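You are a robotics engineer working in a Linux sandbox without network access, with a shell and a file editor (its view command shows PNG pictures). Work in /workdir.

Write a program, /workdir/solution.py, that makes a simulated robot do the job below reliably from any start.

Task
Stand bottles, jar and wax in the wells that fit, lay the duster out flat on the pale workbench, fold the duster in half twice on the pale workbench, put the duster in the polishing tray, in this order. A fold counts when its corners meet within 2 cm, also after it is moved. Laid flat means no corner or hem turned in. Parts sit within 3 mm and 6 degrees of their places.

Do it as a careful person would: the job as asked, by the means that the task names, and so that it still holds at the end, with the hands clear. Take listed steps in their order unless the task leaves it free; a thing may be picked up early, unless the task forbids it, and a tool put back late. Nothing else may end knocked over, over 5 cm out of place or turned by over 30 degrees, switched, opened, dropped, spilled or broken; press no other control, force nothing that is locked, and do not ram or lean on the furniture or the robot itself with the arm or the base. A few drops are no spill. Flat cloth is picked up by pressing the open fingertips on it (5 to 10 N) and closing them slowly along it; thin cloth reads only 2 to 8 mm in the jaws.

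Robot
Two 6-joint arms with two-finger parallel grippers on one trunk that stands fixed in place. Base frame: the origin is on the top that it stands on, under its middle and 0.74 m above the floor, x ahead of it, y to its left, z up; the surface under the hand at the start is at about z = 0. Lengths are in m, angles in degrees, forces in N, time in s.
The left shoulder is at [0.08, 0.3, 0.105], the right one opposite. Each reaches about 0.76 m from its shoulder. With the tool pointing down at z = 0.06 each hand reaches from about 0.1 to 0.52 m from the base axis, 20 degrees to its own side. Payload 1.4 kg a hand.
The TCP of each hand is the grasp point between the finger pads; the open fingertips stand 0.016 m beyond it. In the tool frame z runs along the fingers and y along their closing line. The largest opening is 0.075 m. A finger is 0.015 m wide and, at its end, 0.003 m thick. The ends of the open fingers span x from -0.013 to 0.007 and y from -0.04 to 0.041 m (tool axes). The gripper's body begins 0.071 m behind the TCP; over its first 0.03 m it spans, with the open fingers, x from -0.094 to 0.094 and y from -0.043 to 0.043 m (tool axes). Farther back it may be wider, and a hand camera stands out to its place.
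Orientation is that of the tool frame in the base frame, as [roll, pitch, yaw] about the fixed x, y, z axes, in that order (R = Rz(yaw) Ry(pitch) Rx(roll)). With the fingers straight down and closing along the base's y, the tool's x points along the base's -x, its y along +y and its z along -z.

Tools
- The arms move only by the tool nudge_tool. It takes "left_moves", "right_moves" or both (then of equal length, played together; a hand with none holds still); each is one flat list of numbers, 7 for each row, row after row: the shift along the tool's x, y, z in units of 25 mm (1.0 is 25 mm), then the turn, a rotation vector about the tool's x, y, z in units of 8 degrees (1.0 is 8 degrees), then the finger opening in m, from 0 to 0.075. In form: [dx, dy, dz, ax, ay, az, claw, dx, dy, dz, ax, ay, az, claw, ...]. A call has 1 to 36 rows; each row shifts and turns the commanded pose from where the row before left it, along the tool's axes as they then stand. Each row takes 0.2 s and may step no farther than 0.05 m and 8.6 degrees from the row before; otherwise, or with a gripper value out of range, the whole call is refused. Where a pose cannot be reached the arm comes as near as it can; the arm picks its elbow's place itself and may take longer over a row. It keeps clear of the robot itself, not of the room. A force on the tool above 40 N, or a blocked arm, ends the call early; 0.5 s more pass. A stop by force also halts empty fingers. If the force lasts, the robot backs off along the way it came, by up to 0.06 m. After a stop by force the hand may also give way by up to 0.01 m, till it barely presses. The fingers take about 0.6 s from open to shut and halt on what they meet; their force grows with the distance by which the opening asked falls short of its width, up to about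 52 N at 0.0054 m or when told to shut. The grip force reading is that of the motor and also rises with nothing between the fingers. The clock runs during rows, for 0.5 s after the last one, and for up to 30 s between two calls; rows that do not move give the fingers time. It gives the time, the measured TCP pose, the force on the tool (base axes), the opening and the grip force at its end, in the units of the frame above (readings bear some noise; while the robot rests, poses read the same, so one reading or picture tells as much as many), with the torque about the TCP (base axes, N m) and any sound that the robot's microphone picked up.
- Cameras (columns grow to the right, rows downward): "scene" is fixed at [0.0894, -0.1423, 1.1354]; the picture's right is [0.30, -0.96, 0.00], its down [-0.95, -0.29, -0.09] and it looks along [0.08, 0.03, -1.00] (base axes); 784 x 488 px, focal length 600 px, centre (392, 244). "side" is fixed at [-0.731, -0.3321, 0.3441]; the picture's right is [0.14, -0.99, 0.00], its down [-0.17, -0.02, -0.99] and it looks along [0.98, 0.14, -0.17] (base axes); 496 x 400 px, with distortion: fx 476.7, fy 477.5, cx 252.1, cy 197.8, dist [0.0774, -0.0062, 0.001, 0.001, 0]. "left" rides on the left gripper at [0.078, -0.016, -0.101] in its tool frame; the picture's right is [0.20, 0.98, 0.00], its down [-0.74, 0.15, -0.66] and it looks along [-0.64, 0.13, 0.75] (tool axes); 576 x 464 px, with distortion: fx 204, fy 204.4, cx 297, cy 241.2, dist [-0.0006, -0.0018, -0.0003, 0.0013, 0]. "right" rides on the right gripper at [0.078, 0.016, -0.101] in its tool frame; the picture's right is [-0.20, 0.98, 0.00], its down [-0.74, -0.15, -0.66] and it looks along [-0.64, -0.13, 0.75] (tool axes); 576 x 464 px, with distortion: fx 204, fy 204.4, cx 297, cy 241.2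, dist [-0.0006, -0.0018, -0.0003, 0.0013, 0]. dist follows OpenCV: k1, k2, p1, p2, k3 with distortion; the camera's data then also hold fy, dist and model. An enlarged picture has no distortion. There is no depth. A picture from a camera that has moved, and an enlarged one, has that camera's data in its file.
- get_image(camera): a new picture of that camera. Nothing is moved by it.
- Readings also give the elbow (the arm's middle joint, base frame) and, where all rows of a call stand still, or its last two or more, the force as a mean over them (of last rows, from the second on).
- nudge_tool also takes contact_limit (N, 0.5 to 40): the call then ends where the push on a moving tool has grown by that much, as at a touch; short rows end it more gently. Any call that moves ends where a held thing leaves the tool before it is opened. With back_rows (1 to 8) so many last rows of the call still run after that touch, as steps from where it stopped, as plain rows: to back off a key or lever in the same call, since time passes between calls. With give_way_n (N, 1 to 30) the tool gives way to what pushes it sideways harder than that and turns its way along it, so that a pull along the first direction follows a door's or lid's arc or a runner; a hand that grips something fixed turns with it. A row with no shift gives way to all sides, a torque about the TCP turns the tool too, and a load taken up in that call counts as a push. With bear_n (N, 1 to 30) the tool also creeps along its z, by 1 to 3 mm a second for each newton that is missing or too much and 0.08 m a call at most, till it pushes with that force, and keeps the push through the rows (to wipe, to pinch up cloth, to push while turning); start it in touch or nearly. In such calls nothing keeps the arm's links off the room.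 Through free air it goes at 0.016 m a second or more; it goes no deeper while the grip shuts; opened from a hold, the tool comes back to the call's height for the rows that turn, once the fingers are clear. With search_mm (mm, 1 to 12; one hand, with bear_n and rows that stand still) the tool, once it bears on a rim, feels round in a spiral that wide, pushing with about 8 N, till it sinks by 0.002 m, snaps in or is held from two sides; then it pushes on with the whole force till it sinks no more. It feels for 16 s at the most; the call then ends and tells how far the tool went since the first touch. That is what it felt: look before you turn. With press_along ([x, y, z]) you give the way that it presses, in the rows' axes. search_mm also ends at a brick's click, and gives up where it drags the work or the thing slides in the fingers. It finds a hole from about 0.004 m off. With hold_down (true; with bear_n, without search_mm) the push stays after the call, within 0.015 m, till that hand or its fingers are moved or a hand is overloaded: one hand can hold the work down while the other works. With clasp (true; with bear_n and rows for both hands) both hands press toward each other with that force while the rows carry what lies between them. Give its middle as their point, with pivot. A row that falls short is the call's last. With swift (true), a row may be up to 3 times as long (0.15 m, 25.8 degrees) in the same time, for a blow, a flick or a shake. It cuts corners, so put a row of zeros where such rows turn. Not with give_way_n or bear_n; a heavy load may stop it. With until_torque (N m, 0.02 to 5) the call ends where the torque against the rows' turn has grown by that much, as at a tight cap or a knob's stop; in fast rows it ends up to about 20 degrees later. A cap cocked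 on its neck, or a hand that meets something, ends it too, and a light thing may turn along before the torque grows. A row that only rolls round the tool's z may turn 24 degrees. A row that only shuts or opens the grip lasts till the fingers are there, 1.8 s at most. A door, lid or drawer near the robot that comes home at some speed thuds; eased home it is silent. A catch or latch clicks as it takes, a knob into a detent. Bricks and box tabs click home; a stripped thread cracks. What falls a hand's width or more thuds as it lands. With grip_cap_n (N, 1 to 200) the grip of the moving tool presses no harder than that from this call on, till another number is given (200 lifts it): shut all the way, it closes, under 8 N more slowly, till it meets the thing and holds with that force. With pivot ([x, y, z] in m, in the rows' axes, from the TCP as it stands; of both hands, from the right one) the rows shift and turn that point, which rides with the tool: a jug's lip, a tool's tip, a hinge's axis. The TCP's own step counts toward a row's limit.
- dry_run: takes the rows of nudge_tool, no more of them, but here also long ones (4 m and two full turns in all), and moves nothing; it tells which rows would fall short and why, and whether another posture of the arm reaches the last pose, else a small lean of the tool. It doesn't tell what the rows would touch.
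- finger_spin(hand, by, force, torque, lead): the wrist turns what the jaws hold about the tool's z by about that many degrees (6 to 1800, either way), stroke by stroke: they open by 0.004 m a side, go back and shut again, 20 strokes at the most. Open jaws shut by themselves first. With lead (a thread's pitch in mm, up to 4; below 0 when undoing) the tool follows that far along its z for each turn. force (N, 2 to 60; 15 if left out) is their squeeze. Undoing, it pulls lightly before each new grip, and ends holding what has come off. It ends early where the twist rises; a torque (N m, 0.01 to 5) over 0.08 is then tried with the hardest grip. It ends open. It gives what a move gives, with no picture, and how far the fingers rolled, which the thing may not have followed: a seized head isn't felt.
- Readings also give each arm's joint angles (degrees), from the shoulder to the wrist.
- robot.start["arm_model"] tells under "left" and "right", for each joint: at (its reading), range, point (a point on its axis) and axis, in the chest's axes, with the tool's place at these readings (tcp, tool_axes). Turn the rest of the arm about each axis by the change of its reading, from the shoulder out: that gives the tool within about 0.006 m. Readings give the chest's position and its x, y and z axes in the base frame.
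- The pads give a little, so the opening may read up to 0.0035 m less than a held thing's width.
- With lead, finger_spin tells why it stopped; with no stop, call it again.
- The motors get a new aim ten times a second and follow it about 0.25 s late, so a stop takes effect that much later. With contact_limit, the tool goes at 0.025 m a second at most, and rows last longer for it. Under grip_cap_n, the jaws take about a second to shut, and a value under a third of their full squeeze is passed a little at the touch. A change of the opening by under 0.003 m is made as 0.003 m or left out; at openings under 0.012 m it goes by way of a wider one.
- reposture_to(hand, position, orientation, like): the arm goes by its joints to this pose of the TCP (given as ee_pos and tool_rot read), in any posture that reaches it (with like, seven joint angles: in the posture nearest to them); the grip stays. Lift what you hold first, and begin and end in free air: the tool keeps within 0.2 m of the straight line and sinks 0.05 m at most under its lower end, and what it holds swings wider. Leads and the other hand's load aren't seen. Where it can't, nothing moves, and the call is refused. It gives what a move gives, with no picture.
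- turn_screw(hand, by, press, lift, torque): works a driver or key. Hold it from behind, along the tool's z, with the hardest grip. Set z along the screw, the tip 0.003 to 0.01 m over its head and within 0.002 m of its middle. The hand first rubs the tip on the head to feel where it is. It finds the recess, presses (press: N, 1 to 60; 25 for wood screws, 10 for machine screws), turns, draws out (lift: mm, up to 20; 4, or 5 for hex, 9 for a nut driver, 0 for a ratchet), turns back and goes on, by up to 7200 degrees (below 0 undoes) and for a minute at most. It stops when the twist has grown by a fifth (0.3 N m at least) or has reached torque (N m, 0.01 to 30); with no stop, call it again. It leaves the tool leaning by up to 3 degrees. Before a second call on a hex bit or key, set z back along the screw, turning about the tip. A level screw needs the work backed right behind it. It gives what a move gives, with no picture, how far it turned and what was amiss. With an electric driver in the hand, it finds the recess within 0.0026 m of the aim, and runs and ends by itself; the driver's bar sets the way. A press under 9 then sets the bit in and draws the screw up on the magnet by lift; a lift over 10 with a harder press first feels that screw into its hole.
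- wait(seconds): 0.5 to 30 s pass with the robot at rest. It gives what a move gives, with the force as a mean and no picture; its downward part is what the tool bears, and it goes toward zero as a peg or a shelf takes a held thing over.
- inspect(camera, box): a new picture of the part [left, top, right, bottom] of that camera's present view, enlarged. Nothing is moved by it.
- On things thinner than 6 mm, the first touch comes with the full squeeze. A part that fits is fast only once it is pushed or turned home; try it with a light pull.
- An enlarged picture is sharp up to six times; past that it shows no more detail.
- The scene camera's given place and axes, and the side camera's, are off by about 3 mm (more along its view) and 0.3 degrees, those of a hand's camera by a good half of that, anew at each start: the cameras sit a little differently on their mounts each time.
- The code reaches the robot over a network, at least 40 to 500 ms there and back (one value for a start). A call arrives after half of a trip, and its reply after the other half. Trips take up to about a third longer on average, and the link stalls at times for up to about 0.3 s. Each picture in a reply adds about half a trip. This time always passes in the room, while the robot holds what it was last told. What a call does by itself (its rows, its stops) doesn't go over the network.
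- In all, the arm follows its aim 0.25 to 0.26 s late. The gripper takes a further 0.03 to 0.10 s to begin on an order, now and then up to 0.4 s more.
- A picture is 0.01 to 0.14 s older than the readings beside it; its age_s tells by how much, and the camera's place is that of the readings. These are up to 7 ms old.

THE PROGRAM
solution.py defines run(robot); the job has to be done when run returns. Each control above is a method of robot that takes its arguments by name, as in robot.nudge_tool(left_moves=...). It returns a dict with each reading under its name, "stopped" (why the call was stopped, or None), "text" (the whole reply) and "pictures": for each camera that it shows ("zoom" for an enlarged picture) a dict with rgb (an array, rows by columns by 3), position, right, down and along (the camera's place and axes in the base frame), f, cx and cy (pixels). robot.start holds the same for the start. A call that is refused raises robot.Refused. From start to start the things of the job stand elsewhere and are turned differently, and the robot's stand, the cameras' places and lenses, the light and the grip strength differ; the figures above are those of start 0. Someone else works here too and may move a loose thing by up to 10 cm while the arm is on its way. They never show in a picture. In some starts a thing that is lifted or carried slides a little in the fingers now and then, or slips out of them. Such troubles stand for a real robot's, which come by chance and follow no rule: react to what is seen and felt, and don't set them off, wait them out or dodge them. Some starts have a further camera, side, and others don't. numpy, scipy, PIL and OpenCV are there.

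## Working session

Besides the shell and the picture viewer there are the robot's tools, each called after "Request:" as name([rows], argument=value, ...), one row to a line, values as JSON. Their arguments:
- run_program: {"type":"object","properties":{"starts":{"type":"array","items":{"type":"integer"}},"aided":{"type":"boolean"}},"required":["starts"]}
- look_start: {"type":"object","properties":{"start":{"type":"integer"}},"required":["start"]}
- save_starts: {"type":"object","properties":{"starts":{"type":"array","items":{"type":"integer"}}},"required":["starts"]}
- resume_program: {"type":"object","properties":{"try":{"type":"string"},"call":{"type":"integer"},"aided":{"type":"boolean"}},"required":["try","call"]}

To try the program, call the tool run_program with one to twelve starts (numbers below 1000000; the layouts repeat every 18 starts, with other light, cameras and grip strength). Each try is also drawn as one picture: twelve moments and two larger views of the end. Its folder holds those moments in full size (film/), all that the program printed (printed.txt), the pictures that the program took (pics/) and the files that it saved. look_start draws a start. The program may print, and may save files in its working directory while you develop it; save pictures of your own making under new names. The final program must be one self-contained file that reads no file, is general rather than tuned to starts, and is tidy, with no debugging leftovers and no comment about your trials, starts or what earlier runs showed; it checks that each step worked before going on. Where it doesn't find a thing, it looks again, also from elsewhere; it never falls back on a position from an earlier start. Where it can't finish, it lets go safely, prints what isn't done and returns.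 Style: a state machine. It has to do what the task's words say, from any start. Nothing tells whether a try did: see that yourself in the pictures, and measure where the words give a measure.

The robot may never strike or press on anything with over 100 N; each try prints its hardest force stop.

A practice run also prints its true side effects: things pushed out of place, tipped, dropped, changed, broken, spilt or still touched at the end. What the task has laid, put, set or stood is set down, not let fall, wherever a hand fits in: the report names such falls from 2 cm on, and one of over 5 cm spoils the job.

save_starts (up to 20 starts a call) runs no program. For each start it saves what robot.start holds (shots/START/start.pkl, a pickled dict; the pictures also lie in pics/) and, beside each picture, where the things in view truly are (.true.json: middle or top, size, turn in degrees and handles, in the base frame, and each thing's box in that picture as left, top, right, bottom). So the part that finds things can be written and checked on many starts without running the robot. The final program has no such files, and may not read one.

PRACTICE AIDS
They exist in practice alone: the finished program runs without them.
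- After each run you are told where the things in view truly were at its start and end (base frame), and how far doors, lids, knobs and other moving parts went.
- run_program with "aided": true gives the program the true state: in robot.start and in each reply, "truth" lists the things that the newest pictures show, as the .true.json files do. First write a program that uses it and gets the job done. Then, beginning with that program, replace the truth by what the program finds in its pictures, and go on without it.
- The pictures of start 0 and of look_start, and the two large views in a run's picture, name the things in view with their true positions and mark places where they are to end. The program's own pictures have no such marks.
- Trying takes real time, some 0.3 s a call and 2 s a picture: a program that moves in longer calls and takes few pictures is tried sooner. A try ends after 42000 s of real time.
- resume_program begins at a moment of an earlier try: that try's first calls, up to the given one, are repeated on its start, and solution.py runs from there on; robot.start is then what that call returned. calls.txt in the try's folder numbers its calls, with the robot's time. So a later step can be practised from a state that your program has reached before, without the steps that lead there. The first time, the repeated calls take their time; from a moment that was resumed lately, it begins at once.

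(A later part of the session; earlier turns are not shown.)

```bash
cd /workdir; wc -l parts/*.py
```

```text
   162 parts/10_base.py
   275 parts/20_arm.py
   330 parts/30_tray.py
   246 parts/40_room.py
   123 parts/50_slide.py
   176 parts/55_wells.py
   192 parts/60_cloth.py
   189 parts/70_hands.py
   205 parts/80_spread.py
   346 parts/85_fold.py
   153 parts/90_job.py
  2397 total
```

```bash
cd /workdir; cat parts/85_fold.py
```

```text
# ------------------------------------------- folding the duster and putting it away

HALF, HEM_DEPTH, HEM_STEP, TWO_LAYERS = SIDE / 2, 0.032, 0.002, 0.0015
STRIP_X, STRIP_END, FOLD_EDGE_Y = 0.215, 0.37, 0.01
SCOOP_TILT, SCOOP_WIDTH, SCOOP_DEPTH, HEM_INSET = 60, 0.029, 0.021, 0.013
RIDGE_DEPTH, RIDGE_LEAN, SCOOP_INSET, JAMMED = 0.067, 44, 0.006, 0.005
FOLD_WIDTH, FOLD_DEPTH, FOUR_LAYERS, WIPING = 0.04, 0.024, 0.002, 0.019
ROLLING, STEADY, DRAWING, FREE, FIXED = (3, 4, 14), (2, 6, 4), (2, 6, 10), (10, 10, 10), (0.01, 0.01, 0.01)


def is_flat(outline):
    return outline.share > 0.92 and Sheet(outline).fits(SIDE, SIDE, 0.012, 0.012, 0.009)


def is_strip(outline):
    return Sheet(outline).fits(SIDE, HALF, 0.012, 0.009, 0.01)


def is_packet(outline):
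    return Sheet(outline).fits(HALF, HALF, 0.022, 0.012, 0.016)


class End:
    """The side of the folded duster that lies toward the tray: its corners, and the ways along it and into the cloth."""

    def __init__(self, outline, side, corners=None):
        corners = Sheet(outline).corners if corners is None else np.array(corners)
        self.inner, self.outer = sorted(corners[np.argsort(side * corners[:, 1])[:2]], key=lambda corner: corner[0])
        self.outline, self.along = outline, unit(self.outer - self.inner)
        self.yaw = heading(self.along)
        self.inward = side * toward(self.yaw + 90)

    def tunnel(self, cam):
        """What a hand picture shows of a tunnel near the outer corner: the place of its mouth, that corner, and its height."""
        insets, heights = np.arange(-0.012, 0.1, 0.0005), np.arange(-0.018, 0.034, 0.0005)
        feet = self.outer - insets[:, None] * self.along
        wall = np.dstack(np.broadcast_arrays(feet[:, :1], feet[:, 1:], heights))
        yellow = tints(sample(cam["rgb"], project(cam, wall)), 0.8)[2]
        wood, weave = np.median(yellow[:, :8]), np.median(yellow[insets > 0.06, -30:])
        cloth = (yellow - np.minimum.accumulate(yellow, 1) > (weave - wood) / 2) & (yellow > wood - 0.03)
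        span = np.flatnonzero(cloth[:, heights < 0.02].any(1))
        if len(span) < 100:
            return self.outer, self.outer, 0.0
        edge = ndimage.uniform_filter1d(ndimage.median_filter(heights[cloth[span].argmax(1)], 7), 11)
        sides = np.array([np.minimum.accumulate(edge), np.minimum.accumulate(edge[::-1])[::-1]])
        clear = edge - sides.max(0)
        k = int(np.median(np.flatnonzero(clear >= 0.6 * clear.max())))
        level, places = sides[:, k].mean(), feet[span[[k, 0]]]
        return *(places + (level - 0.001) * (places - cam["position"][:2]) / (cam["position"][2] - level)), clear.max()


class Wish:
    """Where a hand's fingertips are to be, and the tool axes liked there.

    Give tells how readily the hand turns away from these: about the vertical, the closing line and the tool's x.
    """

    def __init__(self, arm, place, R, width=0.0, give=ROLLING):
        self.arm, self.place, self.R, self.width, self.give = arm, place, R, width, np.array(give, float)

    def pitched(self, angle):
        """The turns that swing the fingertips outward by about that angle."""
        turn = self.R.T @ vec(toward(self.arm.bearing(self.place) - 90), 0) * angle
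        return vec(0, turn[1], turn[0]) / self.give * (self.give > 1)

    def pose(self, turns):
        a, b, c = turns * self.give
        R = rot_z(a) @ self.R @ rot_y(b) @ rot_x(c)
        return self.place - R @ FINGERTIP, R


def grant(room, stations):
    """For each station's wishes, the nearest poses that the arms can take side by side."""
    def lacks(wishes, turns):
        parts, balls = [], []
        for wish, own in zip(wishes, turns.reshape(-1, 3)):
            q = wish.arm.joints_for(*wish.pose(own))
            gap = room.clearance(wish.arm, q, wish.width, touching=True, others=False)
            parts += [6 - np.minimum(q - JOINT_LOW, JOINT_HIGH - q), 7 - 1000 * gap]
            balls.append(wish.arm.spheres(q, wish.width))
        return np.maximum(vec(*parts, 32 - 1000 * ball_gap(*balls) if len(balls) == 2 else 0), 0)

    def best(wishes, firsts):
        fits = [least_squares(lambda x: vec(x - 5, 3 * lacks(wishes, x - 5)), first + 5, max_nfev=60, xtol=1e-4, ftol=1e-3)
                for first in firsts]
        return min(fits, key=lambda fit: fit.cost).x - 5

    course, turns, random = [], None, np.random.default_rng(0)
    for wishes in stations:
        if turns is not None:
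            turns = best(wishes, [turns])
        if turns is None or lacks(wishes, turns).max() > 1:
            turns = best(wishes, [vec(*(wish.pitched(angle) for wish in wishes)) + random.normal(0, 1, 3 * len(wishes))
                                  for angle in range(0, 81, 8)])
        if lacks(wishes, turns).max() > 3:
            raise Setback(f"the hands cannot get to {np.round(wishes[0].place, 2)}")
        course.append([wish.pose(own) for wish, own in zip(wishes, turns.reshape(-1, 3))])
    return course


class Folder:
    """Folds the duster by lifting it along the line of the fold and laying it down, and draws it into the tray."""

    def __init__(self, hands):
        self.hands, self.room, self.rig = hands, hands.room, hands.rig
        self.side = self.room.open_side
        self.near, self.far = self.rig.arms[::self.side]
        self.ridges = itertools.cycle(((0.014, 0.053), (0.016, 0.05), (0.012, 0.051)))

    def fold_sheet(self, outline):
        """The first fold: it leaves a strip that lies across the robot's front with its open edge away."""
        hands, arms = self.hands, self.rig.arms
        right, left = Sheet(outline).ends(vec(0, 1))
        along = unit(left - right)
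        spots = outline.on_check_line(left - 0.015 * along, -along), outline.on_check_line(right + 0.015 * along, along)
        turn, span = heading(spots[0] - spots[1]) - 90, dist(*spots) + 0.004
        pinches = hands.together(*(hands.pinches(arm, spot, turn - 90 * arm.side, PINCH) for arm, spot in zip(arms, spots)))
        if pinches is None:
            raise Setback("the middles of the duster's sides are out of reach")
        hands.take(pinches)
        hands.carry(arms, [bar(np.mean(spots, 0), 0.19, span, (-90, 90), turn)], 0.02)
        stations = (0.29, 0.19), (0.3, 0.16), (0.12, 0.07), (0.05, 0.025), (0, 0.008)
        hands.carry(arms, [bar(vec(STRIP_X + x, 0.025 * self.side), z, span, (-90, 90)) for x, z in stations])
        hands.let_go(arms, 0.02)

    def come_over(self, pinch):
        """Bring a hand over its spot, from the side if the other already holds the cloth and has to tilt away."""
        arm, other = pinch.arm, self.rig.other(pinch.arm)
        approach, neighbour = [(0, 0.065)], []
        if other.holding:
            place = vec(other.tip()[:2], 0.02)
            aside = grant(self.room, [[Wish(other, place, other.aimed()[1]),
                                       Wish(arm, vec(pinch.spot, 0.012), pinch.R, pinch.width, FIXED)]])[0][0]
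            other.follow([aside], step=0.015)
            other.settle(*aside)
            approach, neighbour = [(0, 0.05), (0.03, 0.07), (0.08, 0.09)], [Wish(other, place, aside[1], give=FIXED)]
        wishes = [Wish(arm, vec(pinch.spot + [0, arm.side * y], z), pinch.R, pinch.width, FREE) for y, z in approach]
        first, *rest = [poses[0] for poses in grant(self.room, [[wish, *neighbour] for wish in wishes])[::-1]]
        self.room.travel(arm, arm.joints_for(*first), pinch.width)
        if rest and arm.follow(rest, step=0.015):
            raise Setback(f"the {arm.name} hand met something on its way")

    def hem_pinch(self, arm, end, place):
        """The upright pinch that has one finger on the bench and one on the cloth, and gathers the edge toward that."""
        width = HEM_DEPTH + 0.009
        spot = end.outline.edge_from(place, end.inward) + (HEM_DEPTH - width / 2) * end.inward
        for lean in sorted(range(-12, 13, 3), key=abs):
            pinch = Pinch(arm, spot, end.yaw, lean, width, end.inward * width / 2, HEM_STEP)
            if slack(arm.joints_for(*pinch.pose(0.022))) > 3:
                return pinch
        raise Setback(f"the {arm.name} hand cannot stand upright on the duster")

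    def grip_hem(self, pinch):
        arm = pinch.arm
        if arm.follow([pinch.pose(0.02)], step=0.015):
            raise Setback("the fingers met something on their way down")
        arm.settle(*pinch.pose(0.02))
        arm.follow([pinch.pose(0.009)], step=0.008)
        self.hands.stroke([pinch], closing(pinch.width, pace=0.0031, dwell=2), 8)
        self.hands.clamp([pinch], 0.014)
        if arm.reading("width") > JAMMED:
            self.hands.undo([pinch])
            raise Setback("the hem rolled up in the fingers")

    def raise_ridge(self, end):
        """Stroke the open edge inward so that both layers stand up in a ridge, and hold that, leaning away from the end."""
        inset, width = next(self.ridges)
        spot = end.outline.edge_from(end.outer + RIDGE_DEPTH * end.inward, -end.along) - (inset + OPEN / 2) * end.along
        pinches = [Pinch(self.near, spot, end.yaw - 90 * self.side, lean, OPEN, -OPEN / 2 * end.along) for lean in np.linspace(0, RIDGE_LEAN, 9)]
        self.hands.come_down(pinches[:1])
        self.hands.stroke(pinches[:1], closing(OPEN, width, 0.0033, 2), 8)
        self.pin([(pinch, width) for pinch in pinches])
        return pinches[-1]

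    def pin(self, steps):
        """Keep bearing on the cloth while a hand goes through these pinches and openings, and afterwards."""
        (pinches, widths), arm = zip(*steps, *steps[-1:] * 2), steps[0][0].arm
        (p, R), rock = arm.aimed(), 0.004 * np.sin(np.radians([pinch.lean for pinch in pinches]))
        heights = (p + R @ FINGERTIP)[2] + rock - rock[0]
        path = [arm.joints_for(*pinch.pose(z, 1 - width / OPEN)) for pinch, z, width in zip(pinches, heights, widths)]
        arm.play(path, widths, bear_n=6, press_along=downward(pinches), hold_down=True)
        arm.holding = True

    def smooth_ridge(self, pinch):
        self.pin([(pinch, width) for width in np.linspace(pinch.arm.width, OPEN, 8)])

    def unpin(self, pinch):
        pinch.arm.follow([pinch.pose(z) for z in (0.03, 0.08)], step=0.015)
        pinch.arm.holding = False

    def spatula(self, end, place, depth, z, width=SCOOP_WIDTH):
        """The tilted pose whose lower fingertip lies at a height, so deep in the strip from a place on its end."""
        R = upright(end.yaw) @ rot_x(-SCOOP_TILT * self.side)
        return vec(place + depth * end.inward, z) + np.sign(R[2, 1]) * R[:, 1] * width / 2 - R @ FINGERTIP, R

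    def find_mouth(self, end):
        arm = self.far
        self.room.travel(arm, arm.joints_for(*self.spatula(end, end.outer + 0.01 * end.along, -0.035, 0.035)), SCOOP_WIDTH)
        return end.tunnel(hand_close_up(self.rig, arm, [vec(end.outer - inset * end.along, z) for inset in (-0.012, 0.1) for z in (-0.018, 0.034)]))

    def stoop(self, pose):
        """Bring the tilted hand's lower fingertip down to the bench, just short of the cloth."""
        arm = self.far
        arm.follow([pose(-0.02, 0.012, arm.width), pose(-0.014, 0.003, arm.width)], step=0.012)
        arm.settle(*pose(-0.014, 0.003, arm.width))

    def scoop(self, end):
        """Slip a finger under a ridge, smooth that again, slide the finger out to the open corner, and take both layers there."""
        arm, ridge = self.far, self.raise_ridge(end)
        mouth, corner, height = self.find_mouth(end)
        if height < 0.007:
            self.smooth_ridge(ridge)
            self.unpin(ridge)
            raise Setback("the corner's two layers did not stand up")
        pose = functools.partial(self.spatula, end, mouth)
        self.stoop(pose)
        arm.follow([pose(SCOOP_DEPTH, 0.003)], step=0.006)
        self.smooth_ridge(ridge)
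        pose = functools.partial(self.spatula, end, corner + ((end.outer - corner) @ end.along - SCOOP_INSET - 0.006) * end.along)
        arm.follow([pose(SCOOP_DEPTH, 0.006)], step=0.004)
        self.mark("in")
        self.bite(pose, SCOOP_DEPTH, 0.006, ridge, TWO_LAYERS)

    def bite(self, pose, depth, z, pin, thickness):
        """Close the tilted hand on its lower finger, take the pinning hand away, and check that all layers are held."""
        arm, width = self.far, self.far.width
        widths = vec(np.arange(width - 0.005, 0.0125, -0.005), 0, 0, 0)
        arm.play([arm.joints_for(*pose(depth, z + 0.15 * (width - w), w)) for w in widths], widths)
        arm.hold(rows=2, grip_cap_n=40)
        self.unpin(pin)
        arm.follow([pose(depth, 0.022, 0)], step=0.01, grip_cap_n=200)
        self.mark("shut")
        arm.holding = arm.reading("width") > thickness
        if not arm.holding:
            arm.follow([pose(depth, 0.008, 0)])
            arm.follow([pose(-0.02, 0.008, 0.02)], step=0.008, width=0.02)
            raise Setback("the fingers did not get all layers")

    def mark(self, tag):
        pass

    def release(self, arms, course):
        """Open the fingers a little while moving on, so that they wipe the held edge flat."""
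        paths = lines(arms, course, 0.006, 7.5)
        self.rig.play(arms, paths, np.minimum(0.013 + 0.01 * np.arange(len(paths[0])), WIPING))
        for arm in arms:
            arm.holding = False

    def holding_end(self, grips, stations):
        """The poses of both hands for stations of the held end of the strip.

        A grip is how far from the open corner a hand holds the cloth, along the end and into the strip. A station
        is the place of that corner, the end's heading, the slope down which the cloth runs, the opening, and the hands' rolls.
        """
        def wish(arm, corner, yaw, slope, width, rolls):
            inset, depth = grips[arm]
            run = vec(np.cos(np.radians(slope)) * self.side * toward(yaw + 90), -np.sin(np.radians(slope)))
            return Wish(arm, corner - vec(inset * toward(yaw), 0) + depth * run, upright(yaw) @ rot_x(self.side * rolls[arm is self.far]),
                        width, STEADY if arm is self.far else ROLLING)

        return grant(self.room, [[wish(arm, *station) for arm in self.rig.arms] for station in stations])

    def lying_corner(self, expected, inward, views):
        """A corner of the strip that opens toward a heading, the heading of the strip's end there, and the outline that shows it.

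        A view is an arm, for its hand camera, or None for the scene camera.
        """
        low, high = expected - [0.1, 0.13], expected + [0.08, 0.13]
        for arm in views:
            cam = hand_picture(self.rig, arm) if arm else self.rig.close_up("scene", self.rig.scene, patch(low, high))
            outline = outline_in(self.room, cam, low, high)
            for tip in outline.tips() if outline else ():
                if dist(tip.place, expected) < 0.05 and abs(wrap(tip.inward - inward)) < 25:
                    flanks = [outline.rim[(tip.index + way * np.arange(5, 55)) % len(outline.rim)] for way in (1, -1)]
                    edge = min(flanks, key=lambda flank: flank[:, 0].std())
                    return tip.place, wrap(heading(np.linalg.svd(edge - edge.mean(0))[2][1]), 180), outline
        return expected, 0.0, None

    def take_end(self, end):
        """Take the strip's end by both corners; gives that end as it then lies, and where on it the hands hold."""
        self.scoop(end)
        self.come_over(self.hem_pinch(self.near, end, end.inner + HEM_INSET * end.along))
        inner, _, outline = self.lying_corner(end.inner, end.yaw + 45 * self.side, (self.near, None))
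        if outline is None:
            raise Setback("the strip's closed corner is not to be seen")
        depth = SCOOP_DEPTH + 0.002
        end = End(outline, self.side, [inner, self.far.tip()[:2] + SCOOP_INSET * end.along - depth * end.inward])
        hem = self.hem_pinch(self.near, end, inner + HEM_INSET * end.along)
        self.grip_hem(hem)
        return end, {self.far: (SCOOP_INSET, depth), self.near: ((end.outer - hem.end) @ end.along + 0.003, HEM_DEPTH)}

    def fold_strip(self, outline):
        """The second fold: draw one end of the strip up toward the tray, and lay it back on the other end."""
        hands, arms, side = self.hands, self.rig.arms, self.side
        end, grips = self.take_end(End(outline, side))
        (x, y), top = end.outer, -0.19 * side
        lift = self.holding_end(grips, [(vec(x, y + (top - y) * share, z), end.yaw * (1 - share), slope, 0, rolls) for share, z, slope, rolls in (
            (0.02, 0.04, 15, (0, -55)), (0.2, 0.08, 30, (10, -45)), (0.5, 0.13, 40, (20, -35)), (0.8, 0.165, 50, (30, -20)), (1, 0.18, 55, (40, -10)))])
        hands.run(arms, lines(arms, lift + lift[-1:] * 2, 0.015, 7.5))
        self.mark("raised")
        corner, yaw, _ = self.lying_corner(vec(x, top + 0.26 * side), -135 * side, (None, self.far))
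        ahead = side * toward(yaw + 90)
        lay = [(0.004 - z, z, 90, 0) for z in (0.176, 0.135, 0.095, 0.058)] + [(-0.008, 0.027, 150, 0), (0, 0.012, 180, 0)]
        leave = [(run, z, 180, WIPING) for run, z in ((0.011, 0.012), (0.045, 0.01), (0.06, 0.055))]
        course = self.holding_end(grips, [(vec(corner + run * ahead, z), yaw, slope, width, (45, 0)) for run, z, slope, width in lay + leave])
        hands.run(arms, lines(arms, course[:-3], 0.011, 7.5))
        self.release(arms, course[-3:])

    def misplacement(self, sheet):
        """The way from where the packet lies to its place beside the tray's free floor."""
        x, y = sheet.ends(vec(0, self.side))[0]
        return vec(self.room.tray.to_base(vec(FREE_FLOOR, 0))[0] - x, self.side * FOLD_EDGE_Y - y)

    def push(self, spot, yaw, way):
        """Slide the folded duster under the fingertips of one hand."""
        pinch = next(self.hands.pinches(self.near, spot, yaw, OPEN, way), None)
        if pinch is None:
            raise Setback("the folded duster is out of reach")
        self.hands.push([pinch])

    def take_fold(self, fold, middle):
        """Hold the packet down with one hand, and slip a finger of the other under the middle of its fold."""
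        arm, pin = self.far, Pinch(self.near, middle + 0.075 * fold.inward, fold.yaw - 90 * self.side, RIDGE_LEAN, OPEN)
        self.hands.come_down([pin])
        self.pin([(pin, OPEN)] * 6)
        pose = functools.partial(self.spatula, fold, middle)
        self.room.travel(arm, arm.joints_for(*pose(-0.035, 0.035, FOLD_WIDTH)), FOLD_WIDTH)
        self.stoop(pose)
        depths = vec([-0.014] * 5, np.linspace(-0.014, FOLD_DEPTH + 0.01, 13), np.linspace(FOLD_DEPTH + 0.01, FOLD_DEPTH, 4))
        arm.play([arm.joints_for(*pose(depth, 0.002, FOLD_WIDTH)) for depth in depths], bear_n=3,
                 press_along=(arm.aimed()[1].T @ -UP).tolist())
        self.mark("in")
        self.bite(pose, FOLD_DEPTH, 0.004, pin, FOUR_LAYERS)

    def draw_into_tray(self, outline):
        """Take the packet by its fold, draw it over the rim, and lay it on the tray's floor."""
        arm, side, fold = self.far, self.side, End(outline, self.side)
        middle = outline.edge_from((fold.inner + fold.outer) / 2, fold.inward)
        x, y = self.room.tray.to_base(vec(FREE_FLOOR, 0))[:2] * [1, side]
        draw = [(0.2, 0.065, -45), (0.12, 0.075, -35), (0.03, 0.07, -15), (-0.025, 0.05, 0), (-0.048, 0.03, 5), (-0.056, 0.02, 5)]
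        leave = [(-0.064, 0.028, 5), (-0.076, 0.036, 5), (-0.082, 0.05, 5), (-0.082, 0.09, 5)]
        course = grant(self.room, [[Wish(arm, vec(middle, 0.045), upright(fold.yaw) @ rot_x(-55 * side), 0, DRAWING)]] + [
            [Wish(arm, vec(x, (y + run) * side, z), upright(0) @ rot_x(roll * side), WIPING, DRAWING)] for run, z, roll in draw + leave])
        self.take_fold(fold, middle)
        self.hands.run([arm], lines([arm], course[:-4], 0.015, 7.5))
        self.release([arm], course[-4:])
```

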